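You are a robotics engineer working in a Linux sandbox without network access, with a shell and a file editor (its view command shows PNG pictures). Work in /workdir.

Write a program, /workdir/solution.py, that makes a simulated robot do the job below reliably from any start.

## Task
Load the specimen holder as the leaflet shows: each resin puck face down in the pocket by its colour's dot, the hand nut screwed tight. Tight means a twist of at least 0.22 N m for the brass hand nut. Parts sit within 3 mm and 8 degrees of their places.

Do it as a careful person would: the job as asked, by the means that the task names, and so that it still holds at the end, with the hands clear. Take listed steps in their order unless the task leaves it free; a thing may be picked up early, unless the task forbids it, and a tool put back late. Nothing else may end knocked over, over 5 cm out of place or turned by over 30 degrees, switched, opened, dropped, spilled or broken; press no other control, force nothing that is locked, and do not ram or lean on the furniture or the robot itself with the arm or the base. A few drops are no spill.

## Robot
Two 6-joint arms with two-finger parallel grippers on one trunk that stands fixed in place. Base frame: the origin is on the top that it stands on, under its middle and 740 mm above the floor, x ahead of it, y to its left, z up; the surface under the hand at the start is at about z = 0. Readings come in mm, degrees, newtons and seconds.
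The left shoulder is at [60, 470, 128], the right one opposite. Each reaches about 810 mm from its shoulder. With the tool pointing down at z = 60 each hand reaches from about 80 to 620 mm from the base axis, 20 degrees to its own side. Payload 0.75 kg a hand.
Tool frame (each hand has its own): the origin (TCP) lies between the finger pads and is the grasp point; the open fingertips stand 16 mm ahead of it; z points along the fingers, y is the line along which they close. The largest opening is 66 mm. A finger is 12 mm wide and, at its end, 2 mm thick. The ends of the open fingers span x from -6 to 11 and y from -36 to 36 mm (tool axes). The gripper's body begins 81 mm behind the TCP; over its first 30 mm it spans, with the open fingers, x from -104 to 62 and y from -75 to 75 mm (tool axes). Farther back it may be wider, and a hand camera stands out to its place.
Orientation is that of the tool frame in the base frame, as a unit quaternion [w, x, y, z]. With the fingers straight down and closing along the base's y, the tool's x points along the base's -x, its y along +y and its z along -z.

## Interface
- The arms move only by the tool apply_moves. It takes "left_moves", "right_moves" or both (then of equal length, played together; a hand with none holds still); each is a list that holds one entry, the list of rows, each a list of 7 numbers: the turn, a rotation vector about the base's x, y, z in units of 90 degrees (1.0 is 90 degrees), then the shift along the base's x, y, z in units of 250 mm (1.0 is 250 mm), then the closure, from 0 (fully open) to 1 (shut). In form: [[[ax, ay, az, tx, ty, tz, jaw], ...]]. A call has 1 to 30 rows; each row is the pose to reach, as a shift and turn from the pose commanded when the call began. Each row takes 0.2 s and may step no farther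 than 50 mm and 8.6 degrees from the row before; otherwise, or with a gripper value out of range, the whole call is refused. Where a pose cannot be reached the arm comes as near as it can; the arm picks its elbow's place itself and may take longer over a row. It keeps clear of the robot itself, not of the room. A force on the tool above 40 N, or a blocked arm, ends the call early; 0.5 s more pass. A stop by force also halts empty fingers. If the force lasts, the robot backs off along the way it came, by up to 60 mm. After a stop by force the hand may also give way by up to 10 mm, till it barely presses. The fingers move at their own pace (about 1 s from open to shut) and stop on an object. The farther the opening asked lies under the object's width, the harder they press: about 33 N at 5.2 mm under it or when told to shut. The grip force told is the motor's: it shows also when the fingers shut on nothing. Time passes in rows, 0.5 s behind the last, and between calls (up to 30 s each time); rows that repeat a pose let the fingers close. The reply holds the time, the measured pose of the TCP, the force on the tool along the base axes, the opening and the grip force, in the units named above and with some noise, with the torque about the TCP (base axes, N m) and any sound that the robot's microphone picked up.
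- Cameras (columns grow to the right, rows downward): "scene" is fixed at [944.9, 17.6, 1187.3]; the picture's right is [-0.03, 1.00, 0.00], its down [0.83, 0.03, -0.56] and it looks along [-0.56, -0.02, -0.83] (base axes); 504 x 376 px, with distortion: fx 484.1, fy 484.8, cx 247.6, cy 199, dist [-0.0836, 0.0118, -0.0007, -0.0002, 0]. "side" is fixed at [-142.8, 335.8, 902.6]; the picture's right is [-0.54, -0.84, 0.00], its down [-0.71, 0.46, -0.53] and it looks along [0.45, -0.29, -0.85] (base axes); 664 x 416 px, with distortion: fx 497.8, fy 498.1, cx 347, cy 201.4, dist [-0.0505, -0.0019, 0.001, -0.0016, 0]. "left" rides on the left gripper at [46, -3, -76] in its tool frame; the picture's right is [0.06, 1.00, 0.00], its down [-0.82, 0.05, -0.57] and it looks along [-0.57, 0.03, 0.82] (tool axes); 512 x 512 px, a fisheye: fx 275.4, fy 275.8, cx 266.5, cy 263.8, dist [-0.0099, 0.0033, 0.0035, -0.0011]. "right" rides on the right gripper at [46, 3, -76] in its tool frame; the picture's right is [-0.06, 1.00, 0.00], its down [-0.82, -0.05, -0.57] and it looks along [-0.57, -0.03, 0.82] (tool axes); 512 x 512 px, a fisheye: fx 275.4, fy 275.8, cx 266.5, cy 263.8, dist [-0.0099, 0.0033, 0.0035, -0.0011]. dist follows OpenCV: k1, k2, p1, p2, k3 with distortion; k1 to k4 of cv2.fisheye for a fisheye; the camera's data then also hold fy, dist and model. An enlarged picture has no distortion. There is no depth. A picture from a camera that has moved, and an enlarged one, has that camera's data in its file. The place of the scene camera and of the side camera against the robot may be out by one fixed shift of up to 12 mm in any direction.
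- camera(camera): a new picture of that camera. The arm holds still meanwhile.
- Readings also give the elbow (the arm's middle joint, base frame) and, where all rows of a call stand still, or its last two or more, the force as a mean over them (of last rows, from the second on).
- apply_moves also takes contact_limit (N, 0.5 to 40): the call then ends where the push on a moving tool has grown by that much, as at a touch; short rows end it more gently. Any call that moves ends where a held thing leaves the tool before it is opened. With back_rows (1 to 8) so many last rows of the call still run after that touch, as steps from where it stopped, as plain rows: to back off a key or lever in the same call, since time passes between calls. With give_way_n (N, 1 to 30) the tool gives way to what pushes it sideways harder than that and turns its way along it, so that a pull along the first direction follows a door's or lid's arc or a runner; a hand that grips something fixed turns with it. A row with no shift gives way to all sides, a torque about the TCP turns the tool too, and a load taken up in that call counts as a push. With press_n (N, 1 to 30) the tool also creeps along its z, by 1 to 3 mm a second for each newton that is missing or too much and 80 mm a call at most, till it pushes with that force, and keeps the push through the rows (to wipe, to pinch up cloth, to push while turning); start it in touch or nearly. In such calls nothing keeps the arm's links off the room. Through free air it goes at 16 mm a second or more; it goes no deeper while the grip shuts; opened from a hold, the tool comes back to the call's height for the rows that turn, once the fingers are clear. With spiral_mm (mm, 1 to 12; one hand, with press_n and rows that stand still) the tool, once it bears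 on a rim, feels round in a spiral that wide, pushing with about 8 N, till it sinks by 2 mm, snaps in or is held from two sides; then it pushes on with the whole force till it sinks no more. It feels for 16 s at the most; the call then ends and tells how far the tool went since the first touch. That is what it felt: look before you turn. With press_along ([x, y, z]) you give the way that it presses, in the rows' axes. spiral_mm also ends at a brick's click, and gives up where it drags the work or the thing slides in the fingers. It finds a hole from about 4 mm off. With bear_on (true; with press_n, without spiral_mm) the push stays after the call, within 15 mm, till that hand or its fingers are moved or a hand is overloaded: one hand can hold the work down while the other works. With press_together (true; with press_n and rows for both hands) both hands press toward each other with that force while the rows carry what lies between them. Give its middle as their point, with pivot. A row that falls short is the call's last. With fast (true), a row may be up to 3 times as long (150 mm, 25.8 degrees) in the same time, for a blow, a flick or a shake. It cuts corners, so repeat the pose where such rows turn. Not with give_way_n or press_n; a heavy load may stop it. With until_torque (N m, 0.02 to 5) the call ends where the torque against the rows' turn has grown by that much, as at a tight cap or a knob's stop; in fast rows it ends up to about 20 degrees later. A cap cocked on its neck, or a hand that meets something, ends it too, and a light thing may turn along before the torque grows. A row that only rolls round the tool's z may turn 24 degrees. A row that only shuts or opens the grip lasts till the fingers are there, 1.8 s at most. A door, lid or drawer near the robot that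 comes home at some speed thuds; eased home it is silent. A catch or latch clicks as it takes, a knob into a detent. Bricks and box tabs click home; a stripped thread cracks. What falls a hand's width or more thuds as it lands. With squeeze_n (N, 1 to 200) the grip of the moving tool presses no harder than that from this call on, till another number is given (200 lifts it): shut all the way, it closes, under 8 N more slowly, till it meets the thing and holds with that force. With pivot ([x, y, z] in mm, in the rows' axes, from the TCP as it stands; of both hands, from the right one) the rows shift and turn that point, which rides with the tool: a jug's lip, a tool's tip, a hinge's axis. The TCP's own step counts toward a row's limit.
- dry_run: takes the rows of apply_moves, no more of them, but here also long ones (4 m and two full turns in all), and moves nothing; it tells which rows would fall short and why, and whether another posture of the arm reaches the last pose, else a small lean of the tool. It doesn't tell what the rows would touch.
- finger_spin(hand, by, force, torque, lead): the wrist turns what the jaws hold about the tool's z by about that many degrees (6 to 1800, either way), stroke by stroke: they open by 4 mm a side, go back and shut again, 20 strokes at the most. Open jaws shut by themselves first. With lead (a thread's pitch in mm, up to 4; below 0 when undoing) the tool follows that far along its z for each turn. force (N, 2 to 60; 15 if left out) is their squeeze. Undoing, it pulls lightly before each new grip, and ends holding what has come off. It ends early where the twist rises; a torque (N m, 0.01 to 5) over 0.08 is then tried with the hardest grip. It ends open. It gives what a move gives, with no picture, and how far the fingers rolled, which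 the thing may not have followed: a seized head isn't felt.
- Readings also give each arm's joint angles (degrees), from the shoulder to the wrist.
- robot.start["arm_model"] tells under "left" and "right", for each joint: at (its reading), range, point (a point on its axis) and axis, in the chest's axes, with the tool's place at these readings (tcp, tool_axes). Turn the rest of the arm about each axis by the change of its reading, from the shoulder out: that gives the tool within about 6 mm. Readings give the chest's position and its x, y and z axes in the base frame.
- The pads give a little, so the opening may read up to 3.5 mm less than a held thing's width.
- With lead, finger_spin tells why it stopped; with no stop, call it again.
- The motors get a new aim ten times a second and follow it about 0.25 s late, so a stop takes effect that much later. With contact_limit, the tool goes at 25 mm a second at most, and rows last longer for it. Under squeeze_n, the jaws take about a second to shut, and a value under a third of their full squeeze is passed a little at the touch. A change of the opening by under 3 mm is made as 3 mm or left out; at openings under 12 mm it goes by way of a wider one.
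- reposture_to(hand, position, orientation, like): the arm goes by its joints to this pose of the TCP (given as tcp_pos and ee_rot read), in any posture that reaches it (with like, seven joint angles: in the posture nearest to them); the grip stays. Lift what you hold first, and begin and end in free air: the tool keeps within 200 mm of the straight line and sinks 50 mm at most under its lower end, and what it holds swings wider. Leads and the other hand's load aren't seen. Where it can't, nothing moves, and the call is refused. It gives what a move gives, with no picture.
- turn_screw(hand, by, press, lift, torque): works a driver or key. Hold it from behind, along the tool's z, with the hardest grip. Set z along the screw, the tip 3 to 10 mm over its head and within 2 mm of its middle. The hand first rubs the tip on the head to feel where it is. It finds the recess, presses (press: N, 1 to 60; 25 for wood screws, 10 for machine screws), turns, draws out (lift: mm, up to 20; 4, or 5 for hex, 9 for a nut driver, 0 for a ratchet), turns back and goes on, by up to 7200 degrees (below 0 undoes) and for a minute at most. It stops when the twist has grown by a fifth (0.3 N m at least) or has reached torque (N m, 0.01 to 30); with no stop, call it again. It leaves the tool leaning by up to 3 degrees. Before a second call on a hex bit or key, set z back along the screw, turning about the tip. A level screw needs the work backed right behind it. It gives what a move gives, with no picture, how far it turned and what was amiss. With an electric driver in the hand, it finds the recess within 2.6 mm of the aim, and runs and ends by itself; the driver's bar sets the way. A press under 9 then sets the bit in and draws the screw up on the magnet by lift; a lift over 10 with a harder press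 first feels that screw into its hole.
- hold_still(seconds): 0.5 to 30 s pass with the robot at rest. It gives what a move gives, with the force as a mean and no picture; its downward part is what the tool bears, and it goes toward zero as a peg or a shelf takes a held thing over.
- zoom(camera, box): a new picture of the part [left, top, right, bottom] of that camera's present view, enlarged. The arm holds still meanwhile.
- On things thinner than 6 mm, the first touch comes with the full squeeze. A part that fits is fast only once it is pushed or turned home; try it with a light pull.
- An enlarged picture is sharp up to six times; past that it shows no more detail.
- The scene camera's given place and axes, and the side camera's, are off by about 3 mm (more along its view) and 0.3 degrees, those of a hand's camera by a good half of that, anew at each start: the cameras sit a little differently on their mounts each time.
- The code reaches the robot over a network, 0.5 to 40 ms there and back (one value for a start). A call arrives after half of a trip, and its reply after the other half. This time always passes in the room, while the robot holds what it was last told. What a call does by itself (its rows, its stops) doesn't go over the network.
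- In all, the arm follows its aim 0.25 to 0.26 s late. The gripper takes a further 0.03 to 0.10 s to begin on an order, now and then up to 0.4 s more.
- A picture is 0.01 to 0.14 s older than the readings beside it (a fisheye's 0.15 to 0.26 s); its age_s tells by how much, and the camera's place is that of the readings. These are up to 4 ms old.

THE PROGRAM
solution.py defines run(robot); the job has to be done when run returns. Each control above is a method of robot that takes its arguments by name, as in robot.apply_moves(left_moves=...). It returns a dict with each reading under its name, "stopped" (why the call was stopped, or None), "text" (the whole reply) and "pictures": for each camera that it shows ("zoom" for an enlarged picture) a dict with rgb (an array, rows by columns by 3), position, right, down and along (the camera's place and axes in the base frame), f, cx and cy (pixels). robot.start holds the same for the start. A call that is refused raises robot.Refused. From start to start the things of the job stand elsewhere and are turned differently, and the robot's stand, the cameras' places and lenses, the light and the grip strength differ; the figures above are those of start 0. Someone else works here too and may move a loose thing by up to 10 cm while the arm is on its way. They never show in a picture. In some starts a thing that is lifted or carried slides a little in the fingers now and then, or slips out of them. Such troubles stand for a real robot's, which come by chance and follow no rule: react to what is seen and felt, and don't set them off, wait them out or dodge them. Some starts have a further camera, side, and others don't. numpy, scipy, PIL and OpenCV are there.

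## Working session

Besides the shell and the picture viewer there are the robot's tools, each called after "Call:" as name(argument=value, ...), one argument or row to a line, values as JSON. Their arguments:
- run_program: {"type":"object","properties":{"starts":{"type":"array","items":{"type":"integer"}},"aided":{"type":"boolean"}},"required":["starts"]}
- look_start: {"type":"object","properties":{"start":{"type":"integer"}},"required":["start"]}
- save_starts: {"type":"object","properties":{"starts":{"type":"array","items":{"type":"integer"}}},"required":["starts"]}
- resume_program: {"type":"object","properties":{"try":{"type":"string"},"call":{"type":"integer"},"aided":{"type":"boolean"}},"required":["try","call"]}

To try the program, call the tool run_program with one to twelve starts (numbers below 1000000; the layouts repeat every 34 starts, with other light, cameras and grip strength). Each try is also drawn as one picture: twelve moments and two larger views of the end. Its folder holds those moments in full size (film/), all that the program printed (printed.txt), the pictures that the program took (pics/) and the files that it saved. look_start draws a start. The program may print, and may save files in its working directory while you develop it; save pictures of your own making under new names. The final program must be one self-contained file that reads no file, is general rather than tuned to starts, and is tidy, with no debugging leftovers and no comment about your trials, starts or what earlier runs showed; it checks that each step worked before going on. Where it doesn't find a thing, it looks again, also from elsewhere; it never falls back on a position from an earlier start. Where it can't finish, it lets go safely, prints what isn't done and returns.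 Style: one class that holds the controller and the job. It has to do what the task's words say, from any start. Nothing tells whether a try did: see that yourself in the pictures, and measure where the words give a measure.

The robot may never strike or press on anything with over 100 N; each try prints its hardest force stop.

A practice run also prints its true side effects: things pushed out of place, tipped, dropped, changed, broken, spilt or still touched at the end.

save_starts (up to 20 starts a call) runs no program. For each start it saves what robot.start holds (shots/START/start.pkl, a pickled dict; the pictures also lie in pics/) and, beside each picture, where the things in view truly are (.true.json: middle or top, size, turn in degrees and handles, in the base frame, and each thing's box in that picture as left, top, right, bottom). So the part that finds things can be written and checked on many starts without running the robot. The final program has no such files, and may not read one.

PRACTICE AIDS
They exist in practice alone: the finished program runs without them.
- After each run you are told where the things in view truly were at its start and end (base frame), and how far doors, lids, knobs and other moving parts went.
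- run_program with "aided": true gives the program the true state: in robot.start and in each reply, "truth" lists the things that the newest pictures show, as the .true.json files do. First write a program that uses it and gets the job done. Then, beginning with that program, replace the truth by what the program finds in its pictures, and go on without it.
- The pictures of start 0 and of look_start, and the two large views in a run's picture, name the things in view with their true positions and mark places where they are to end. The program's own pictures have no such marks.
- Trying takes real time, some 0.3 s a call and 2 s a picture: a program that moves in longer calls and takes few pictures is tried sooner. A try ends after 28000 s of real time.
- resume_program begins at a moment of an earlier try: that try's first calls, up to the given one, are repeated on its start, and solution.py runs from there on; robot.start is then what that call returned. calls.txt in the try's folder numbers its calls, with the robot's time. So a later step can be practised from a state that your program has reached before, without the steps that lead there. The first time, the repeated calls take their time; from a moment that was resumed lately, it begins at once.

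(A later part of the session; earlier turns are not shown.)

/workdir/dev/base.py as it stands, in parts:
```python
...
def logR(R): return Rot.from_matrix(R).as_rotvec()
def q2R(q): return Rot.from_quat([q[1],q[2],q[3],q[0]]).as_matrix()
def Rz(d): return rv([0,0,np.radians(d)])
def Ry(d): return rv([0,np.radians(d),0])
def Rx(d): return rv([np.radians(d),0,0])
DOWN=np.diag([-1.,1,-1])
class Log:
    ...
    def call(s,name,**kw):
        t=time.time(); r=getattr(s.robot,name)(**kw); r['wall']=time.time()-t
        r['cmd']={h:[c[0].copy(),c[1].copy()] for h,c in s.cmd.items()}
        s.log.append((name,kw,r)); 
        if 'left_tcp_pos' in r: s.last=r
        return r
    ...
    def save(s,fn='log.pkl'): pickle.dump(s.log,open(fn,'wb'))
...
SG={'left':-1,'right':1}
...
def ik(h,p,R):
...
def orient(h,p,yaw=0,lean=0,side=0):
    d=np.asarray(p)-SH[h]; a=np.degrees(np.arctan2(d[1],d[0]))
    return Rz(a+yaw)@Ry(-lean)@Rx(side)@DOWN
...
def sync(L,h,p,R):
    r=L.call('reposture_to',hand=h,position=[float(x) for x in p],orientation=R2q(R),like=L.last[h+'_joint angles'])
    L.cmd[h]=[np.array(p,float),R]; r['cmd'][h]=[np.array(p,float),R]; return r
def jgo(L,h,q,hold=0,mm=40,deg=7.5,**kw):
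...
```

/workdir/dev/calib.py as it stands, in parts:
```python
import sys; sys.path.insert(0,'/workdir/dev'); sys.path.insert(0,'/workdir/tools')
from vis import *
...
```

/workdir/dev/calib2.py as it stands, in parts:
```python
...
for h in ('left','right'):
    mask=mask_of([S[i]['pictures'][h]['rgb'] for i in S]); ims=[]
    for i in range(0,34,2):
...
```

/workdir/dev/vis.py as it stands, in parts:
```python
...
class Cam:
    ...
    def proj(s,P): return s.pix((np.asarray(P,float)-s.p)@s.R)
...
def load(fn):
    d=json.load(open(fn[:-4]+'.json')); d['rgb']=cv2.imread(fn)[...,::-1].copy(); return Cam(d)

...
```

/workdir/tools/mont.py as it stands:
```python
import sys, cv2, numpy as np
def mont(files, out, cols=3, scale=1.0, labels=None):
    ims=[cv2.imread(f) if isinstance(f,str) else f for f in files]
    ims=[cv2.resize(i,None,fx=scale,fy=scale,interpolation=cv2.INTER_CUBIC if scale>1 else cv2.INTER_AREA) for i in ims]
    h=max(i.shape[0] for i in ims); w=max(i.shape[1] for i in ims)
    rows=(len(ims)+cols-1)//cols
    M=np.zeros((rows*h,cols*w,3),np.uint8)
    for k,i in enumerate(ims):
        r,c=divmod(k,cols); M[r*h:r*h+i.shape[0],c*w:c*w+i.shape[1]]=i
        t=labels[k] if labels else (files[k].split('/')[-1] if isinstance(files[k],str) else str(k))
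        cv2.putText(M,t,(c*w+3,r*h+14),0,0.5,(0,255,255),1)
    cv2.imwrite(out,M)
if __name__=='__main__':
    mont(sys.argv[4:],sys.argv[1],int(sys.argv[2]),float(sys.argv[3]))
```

View /workdir/v/a.png

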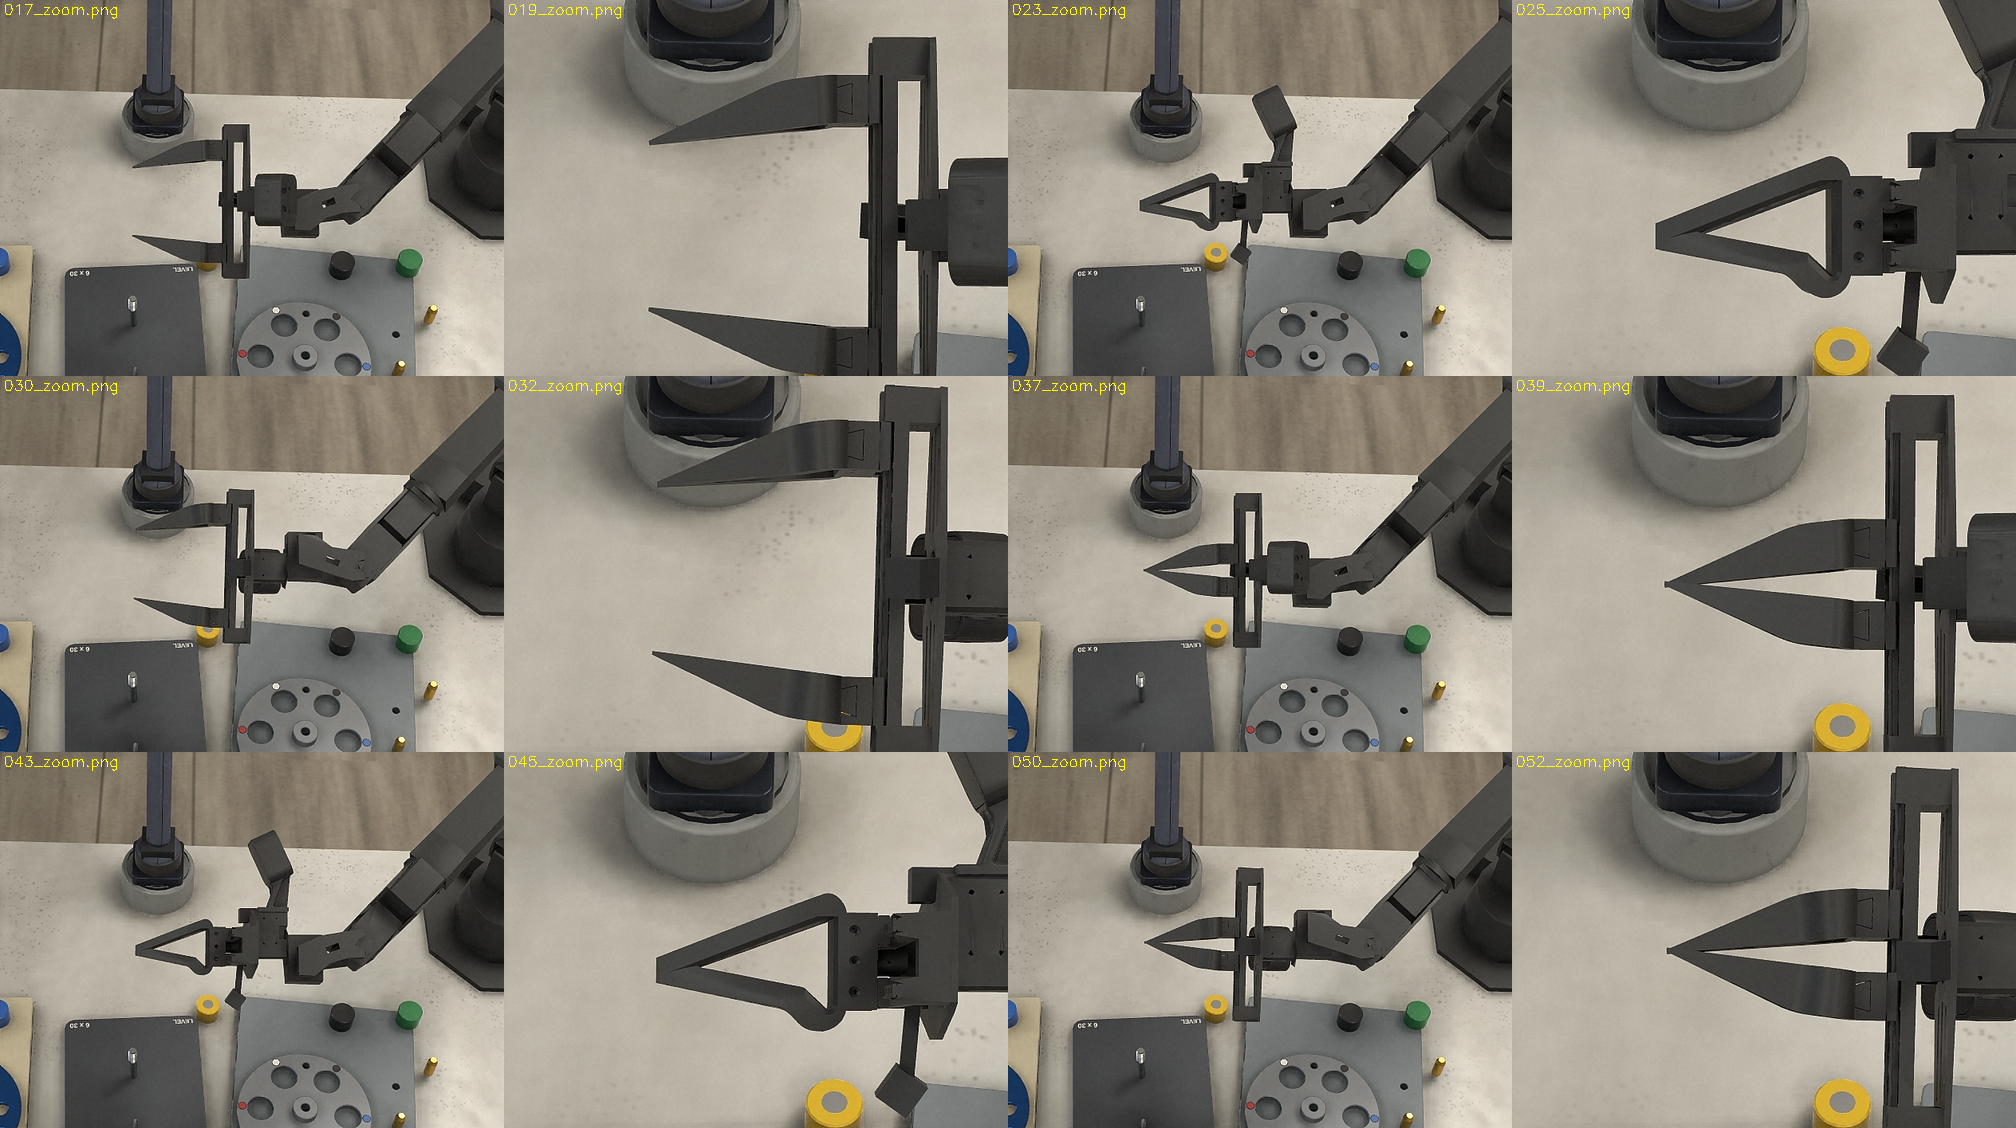

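View /workdir/v/c.png

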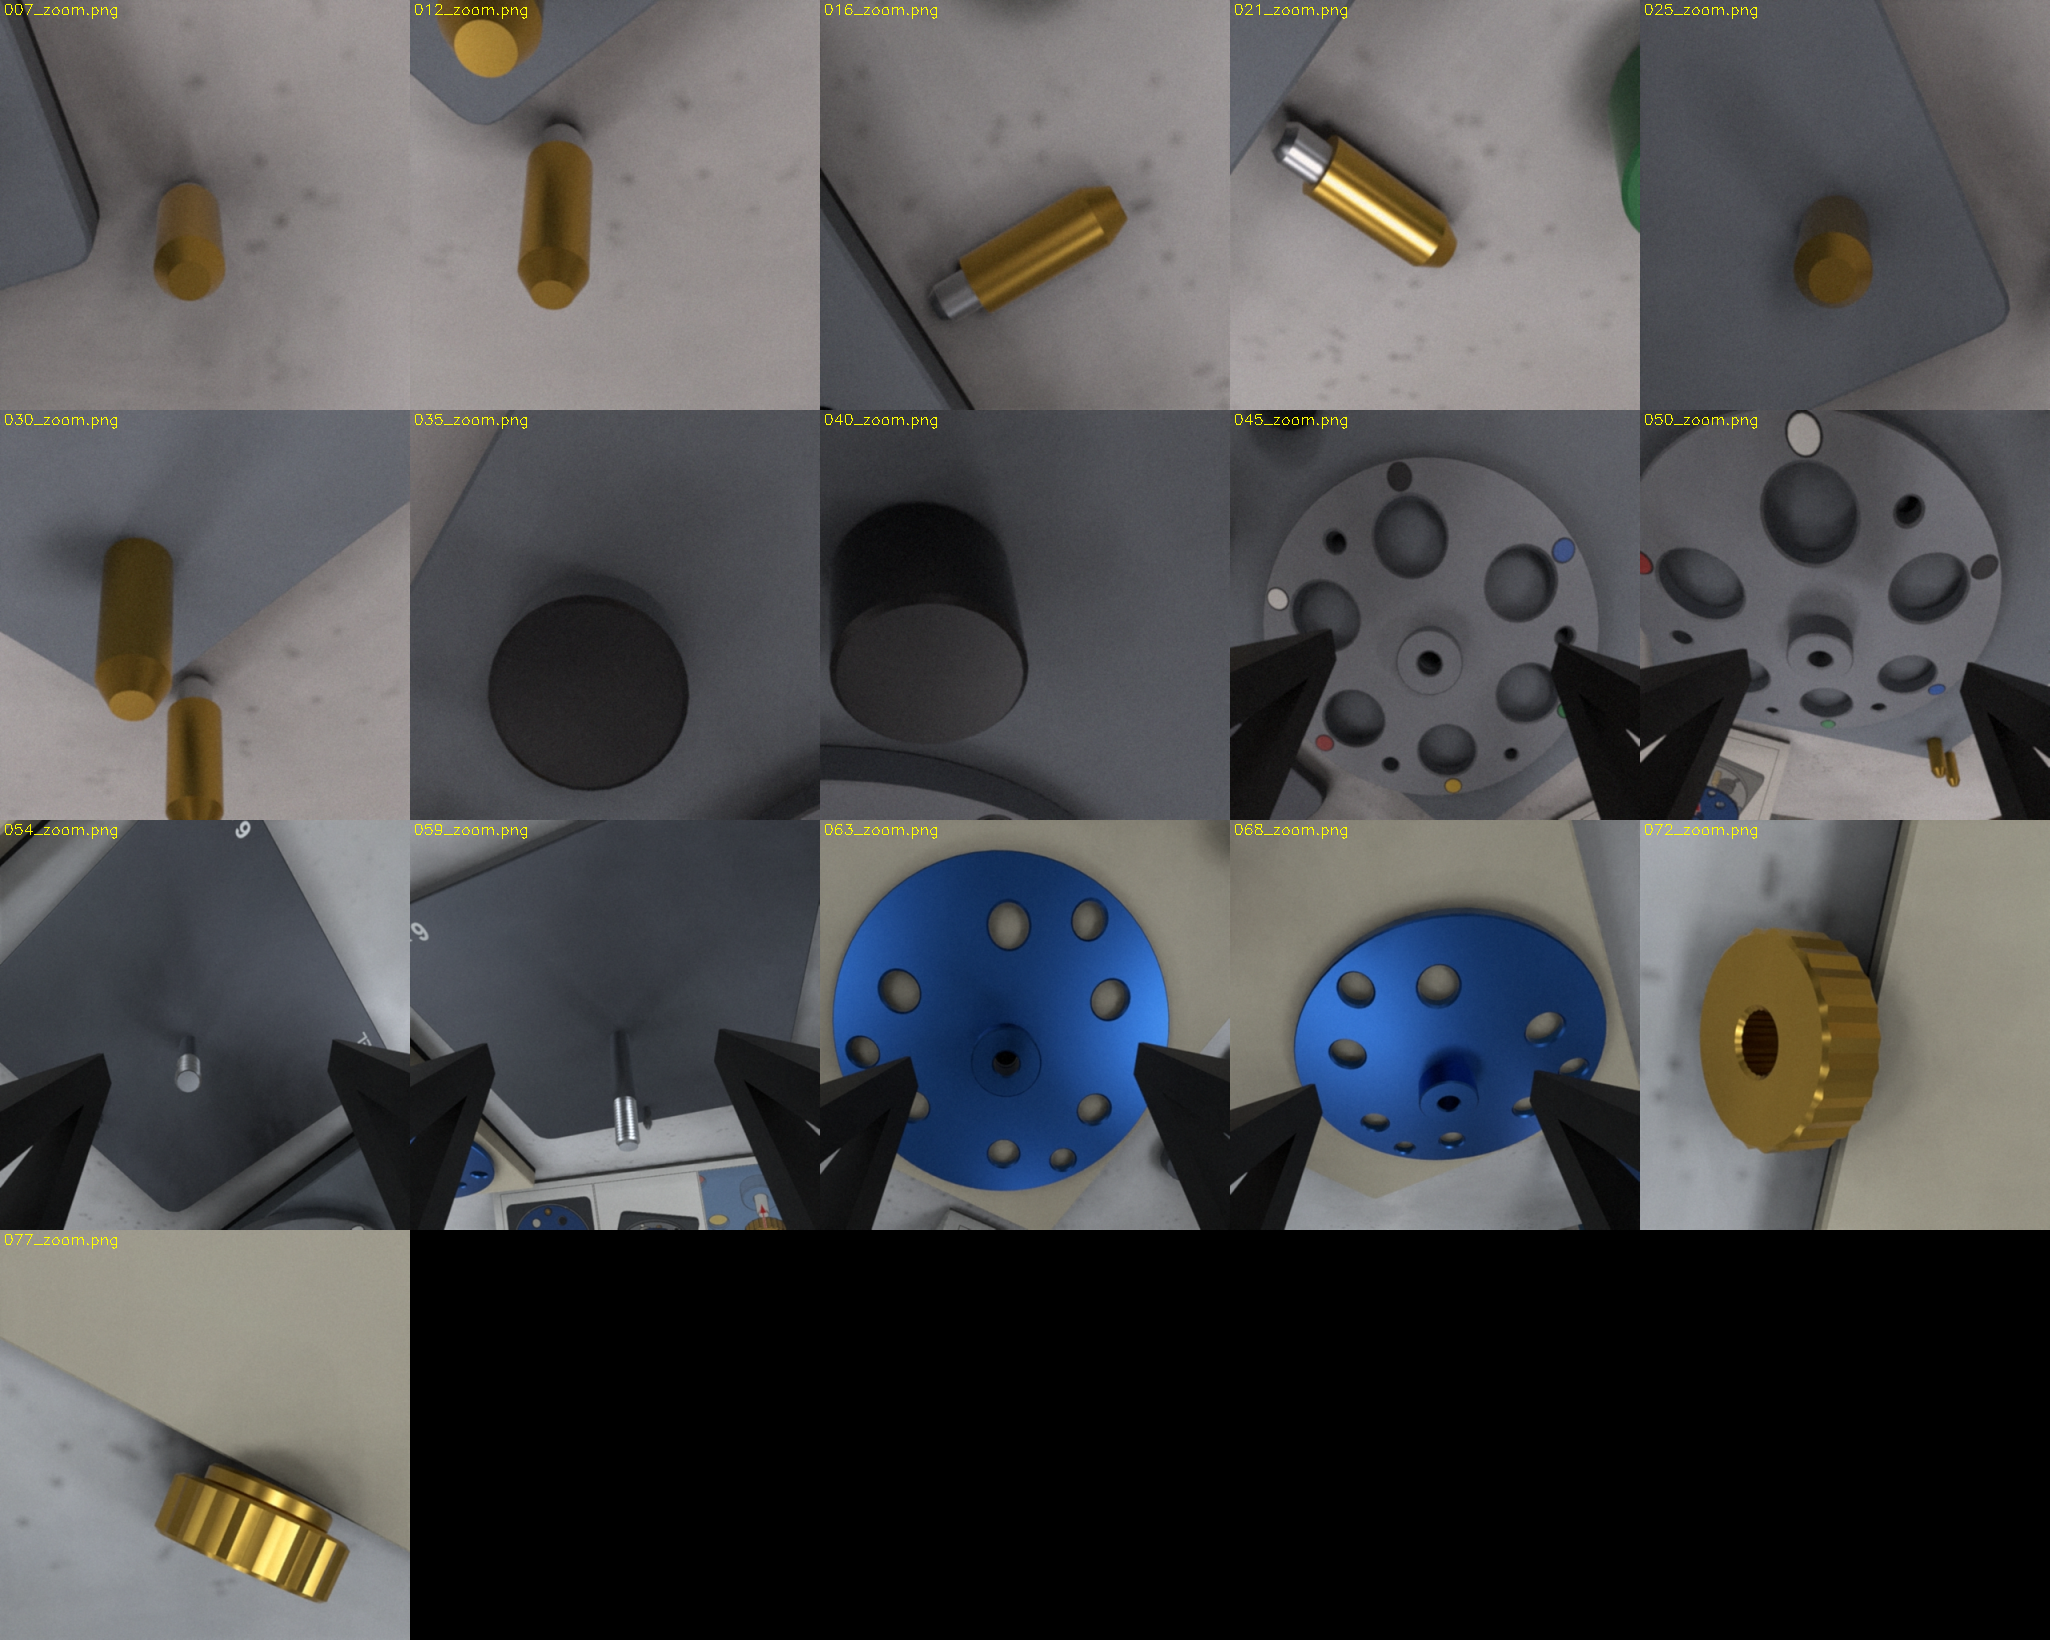

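```bash
cd /workdir; python3 - <<'E'
import sys; sys.path.insert(0,'dev'); sys.path.insert(0,'tools')
from vis import *
from mont import mont
import glob
L=pickle.load(open('runs/007_start0/log.pkl','rb'))
Z=[(L[i-2][2],Cam(r['pictures']['zoom'])) for i,(n,kw,r) in enumerate(L) if n=='zoom']
Z=[(Z[k-k%2][0],c) for k,(r,c) in enumerate(Z)]
ims=[]
for k,ax,off,res,half in ((0,1,0,.5,150),(2,0,33,.5,150),(7,1,0,.15,45),(9,0,0,.15,45)):
    r,c=Z[k]; p=np.array(r['left_tcp_pos']); R=q2R(r['left_ee_rot'])
    n=600; a=(np.arange(n)-300)*res; X,Y=np.meshgrid(a,a); zc=-100 if res>.3 else -20
    P=p+(X[...,None]+zc)*R[:,2]+Y[...,None]*R[:,ax]
    uv=c.proj(P).astype(np.float32); im=cv2.remap(c.rgb,uv[...,0],uv[...,1],cv2.INTER_CUBIC)[...,::-1].copy()
    im=(255*(im/255.)**.6).astype(np.uint8)
    st=20 if res>.3 else 10
    for v in range(-300,300,st):
        x=int((v-zc)/res+300); y=int(v/res+300)
        if 0<=x<n: im[::3,x]=(255,0,255); cv2.putText(im,str(v),(x+1,590),0,.35,(0,0,0),1)
        if 0<=y<n: im[y,::3]=(255,0,255); cv2.putText(im,str(v),(1,y-1),0,.35,(0,0,0),1)
    ims.append(im)
mont(ims,'v/a.png',2,1)
a=sorted(glob.glob('runs/007_start33/pics/*zoom.png')); b=sorted(glob.glob('runs/007_start32/pics/*zoom.png'))
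mont(a[-2:]+b[-2:]+b[:8],'v/c.png',6,.6)
E
```

```text
(no output)
```

View /workdir/v/a.png

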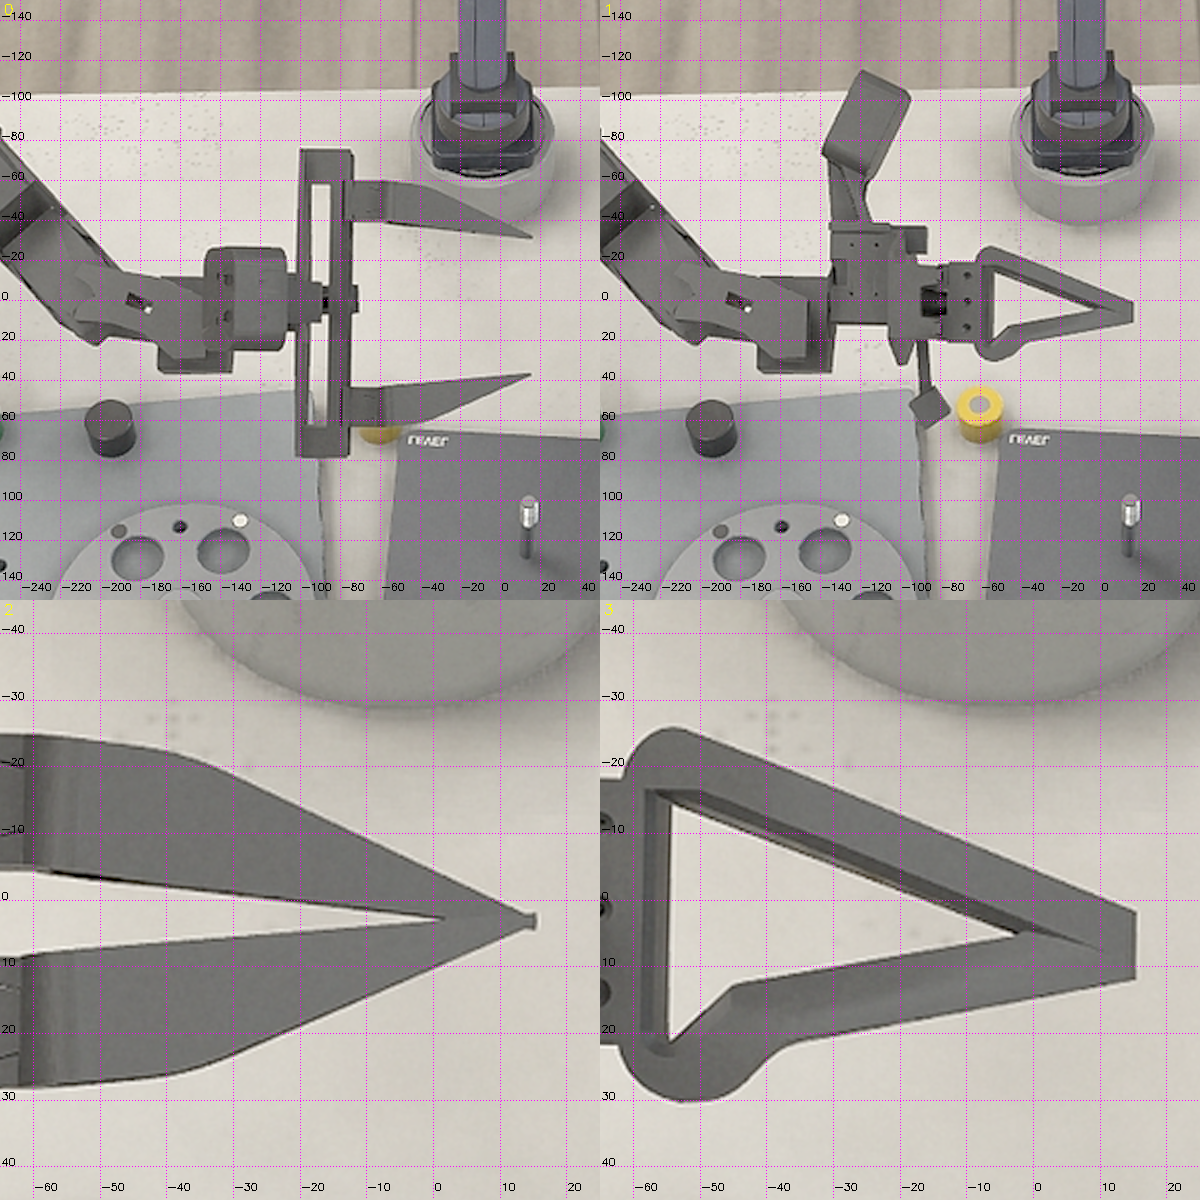

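View /workdir/v/c.png

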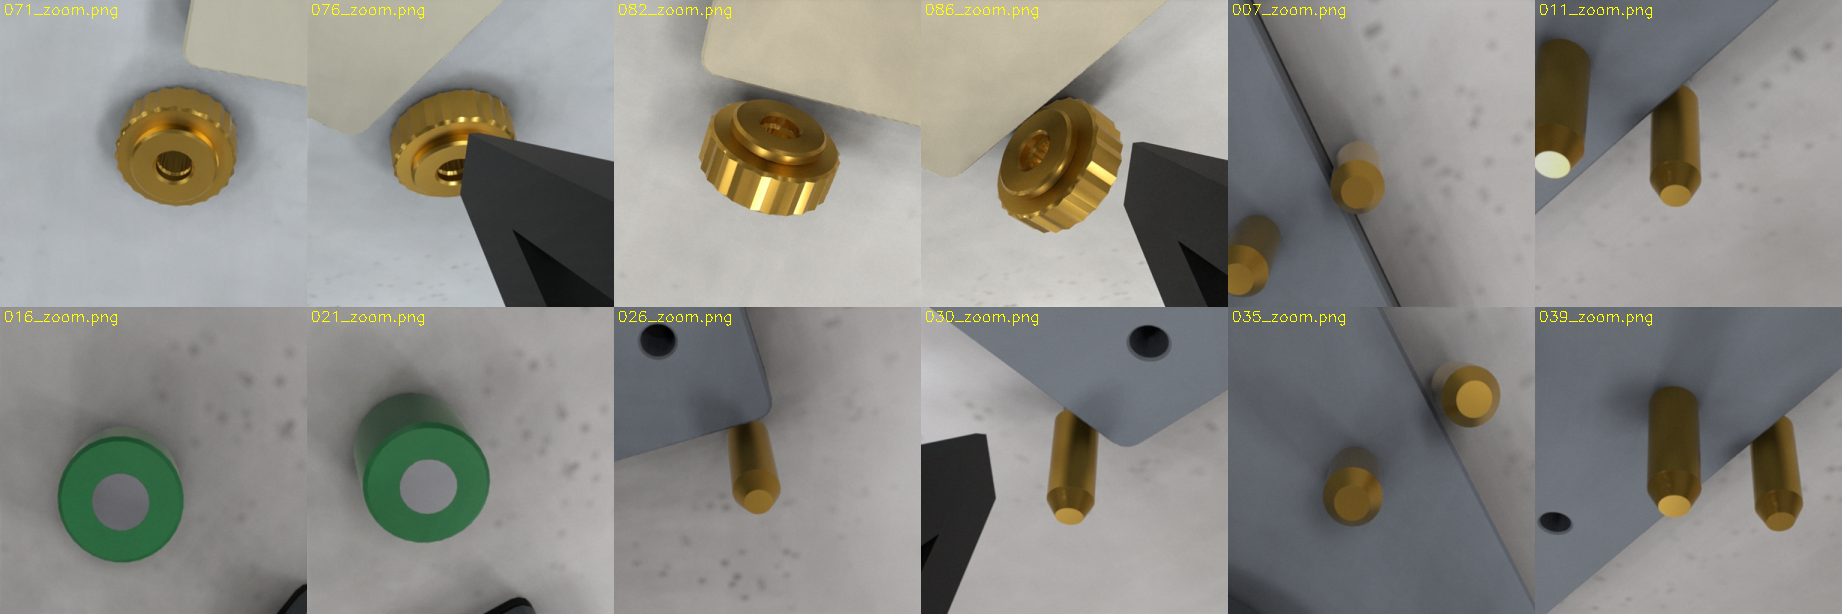

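View /workdir/v/b.png

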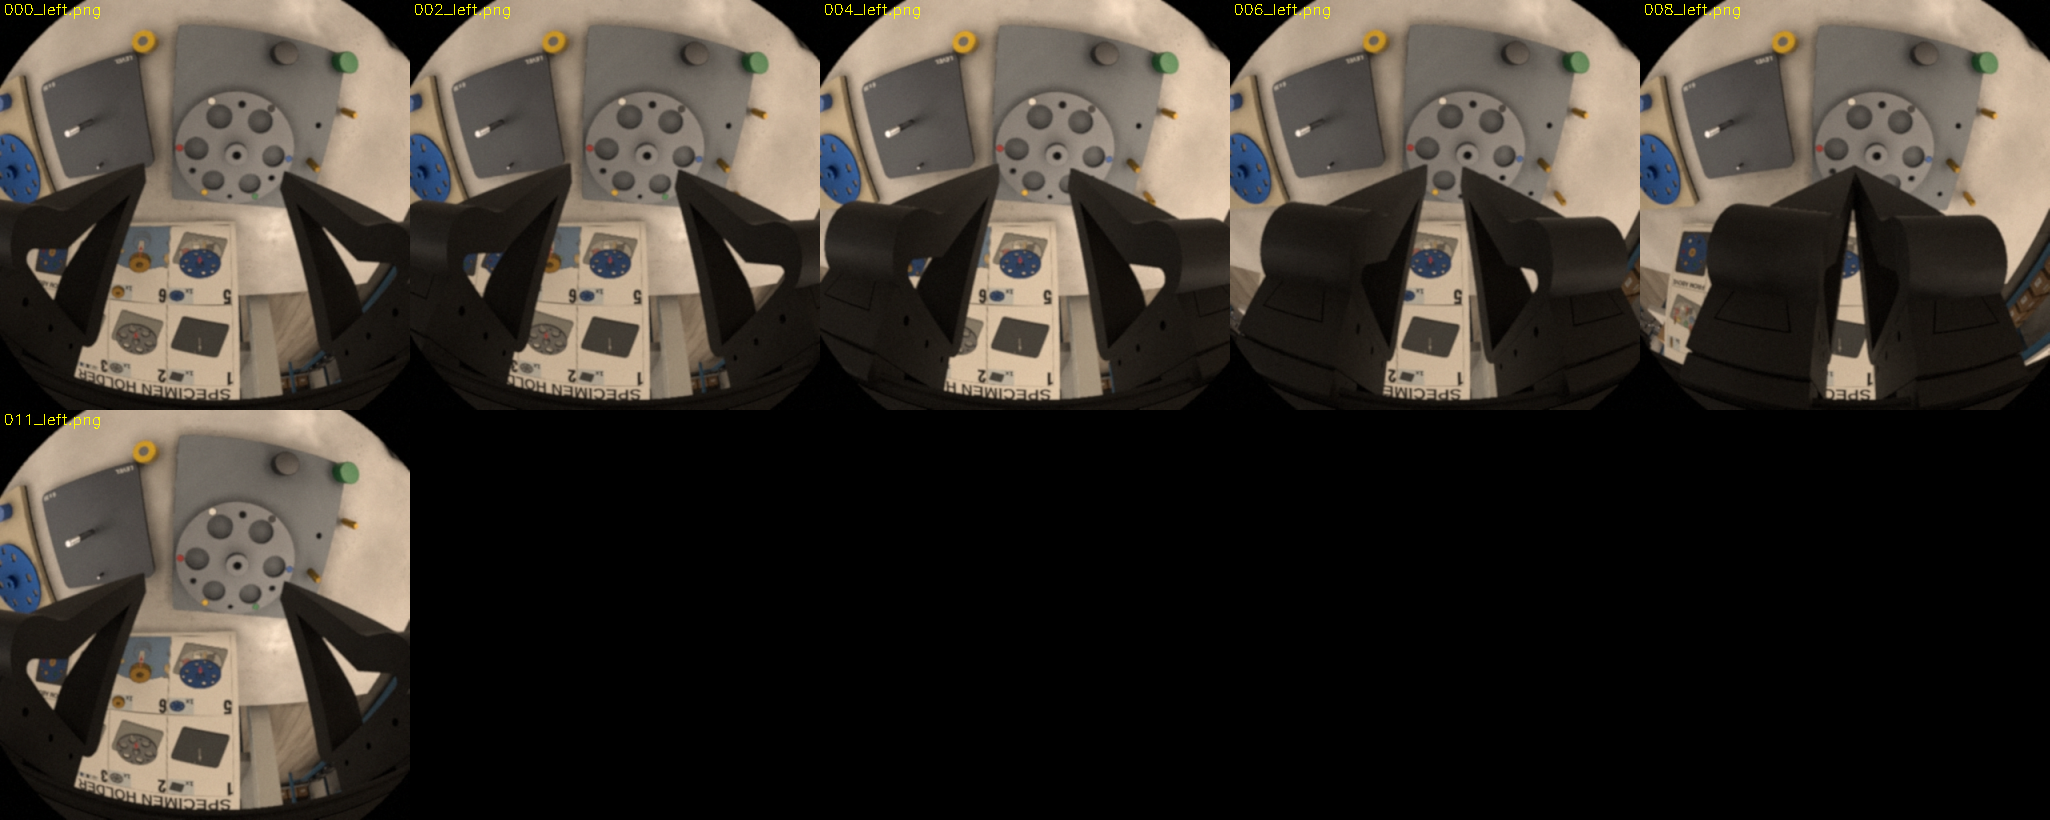

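```bash
cd /workdir
cat > solution.py <<'E'
import sys, os; sys.path.insert(0,'/workdir/dev')
from vis import *
VIEWS=[(330,230,215,0,-8,0),(330,40,190,-60,0,0),(230,210,190,-135,-15,0),(250,330,170,-80,12,0),(390,260,180,50,-15,0),(330,150,130,-25,10,15)]
def trunk(L):
    h='left'; p=[330,200,200]; sync(L,'right',[250,-430,260],orient('right',[250,-430,260])); sync(L,h,p,orient(h,p)); out=[]
    for y in (150,75,0,-60):
      for z in (30,150):
        for yaw in (0,-90,-150,90):
            P=np.array([320,y,z]); R=orient(h,P,yaw); p0,R0=L.cmd[h]
            rows=[[float(v) for v in list(logR(R@R0.T)/(np.pi/2))+list((np.array([x,y,z])-p0)/250)+[0]] for x in range(280,20,-10)]
            r=L.call('dry_run',left_moves=[rows]); print(y,z,yaw,r['text'][:150].replace('left hand would fall short: ',''))
def run(robot):
    L=Log(robot); k=int(os.getcwd().split('start')[-1])
    if k==2: return trunk(L)
    for h in ('left','right'): p=[230,-420*SG[h],240]; sync(L,h,p,orient(h,p))
    for h in ('left','right'):
        m=-SG[h]
        for x,y,z,yaw,lean,side in VIEWS:
            jgo(L,h,ik(h,[x,m*y,z],Rz(m*yaw)@Ry(-lean)@Rx(m*side)@DOWN),hold=2); L.call('camera',camera=h)
        p=[230,420*m,240]; jgo(L,h,ik(h,p,orient(h,p)))
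    L.save()
E
```

```text
(no output)
```

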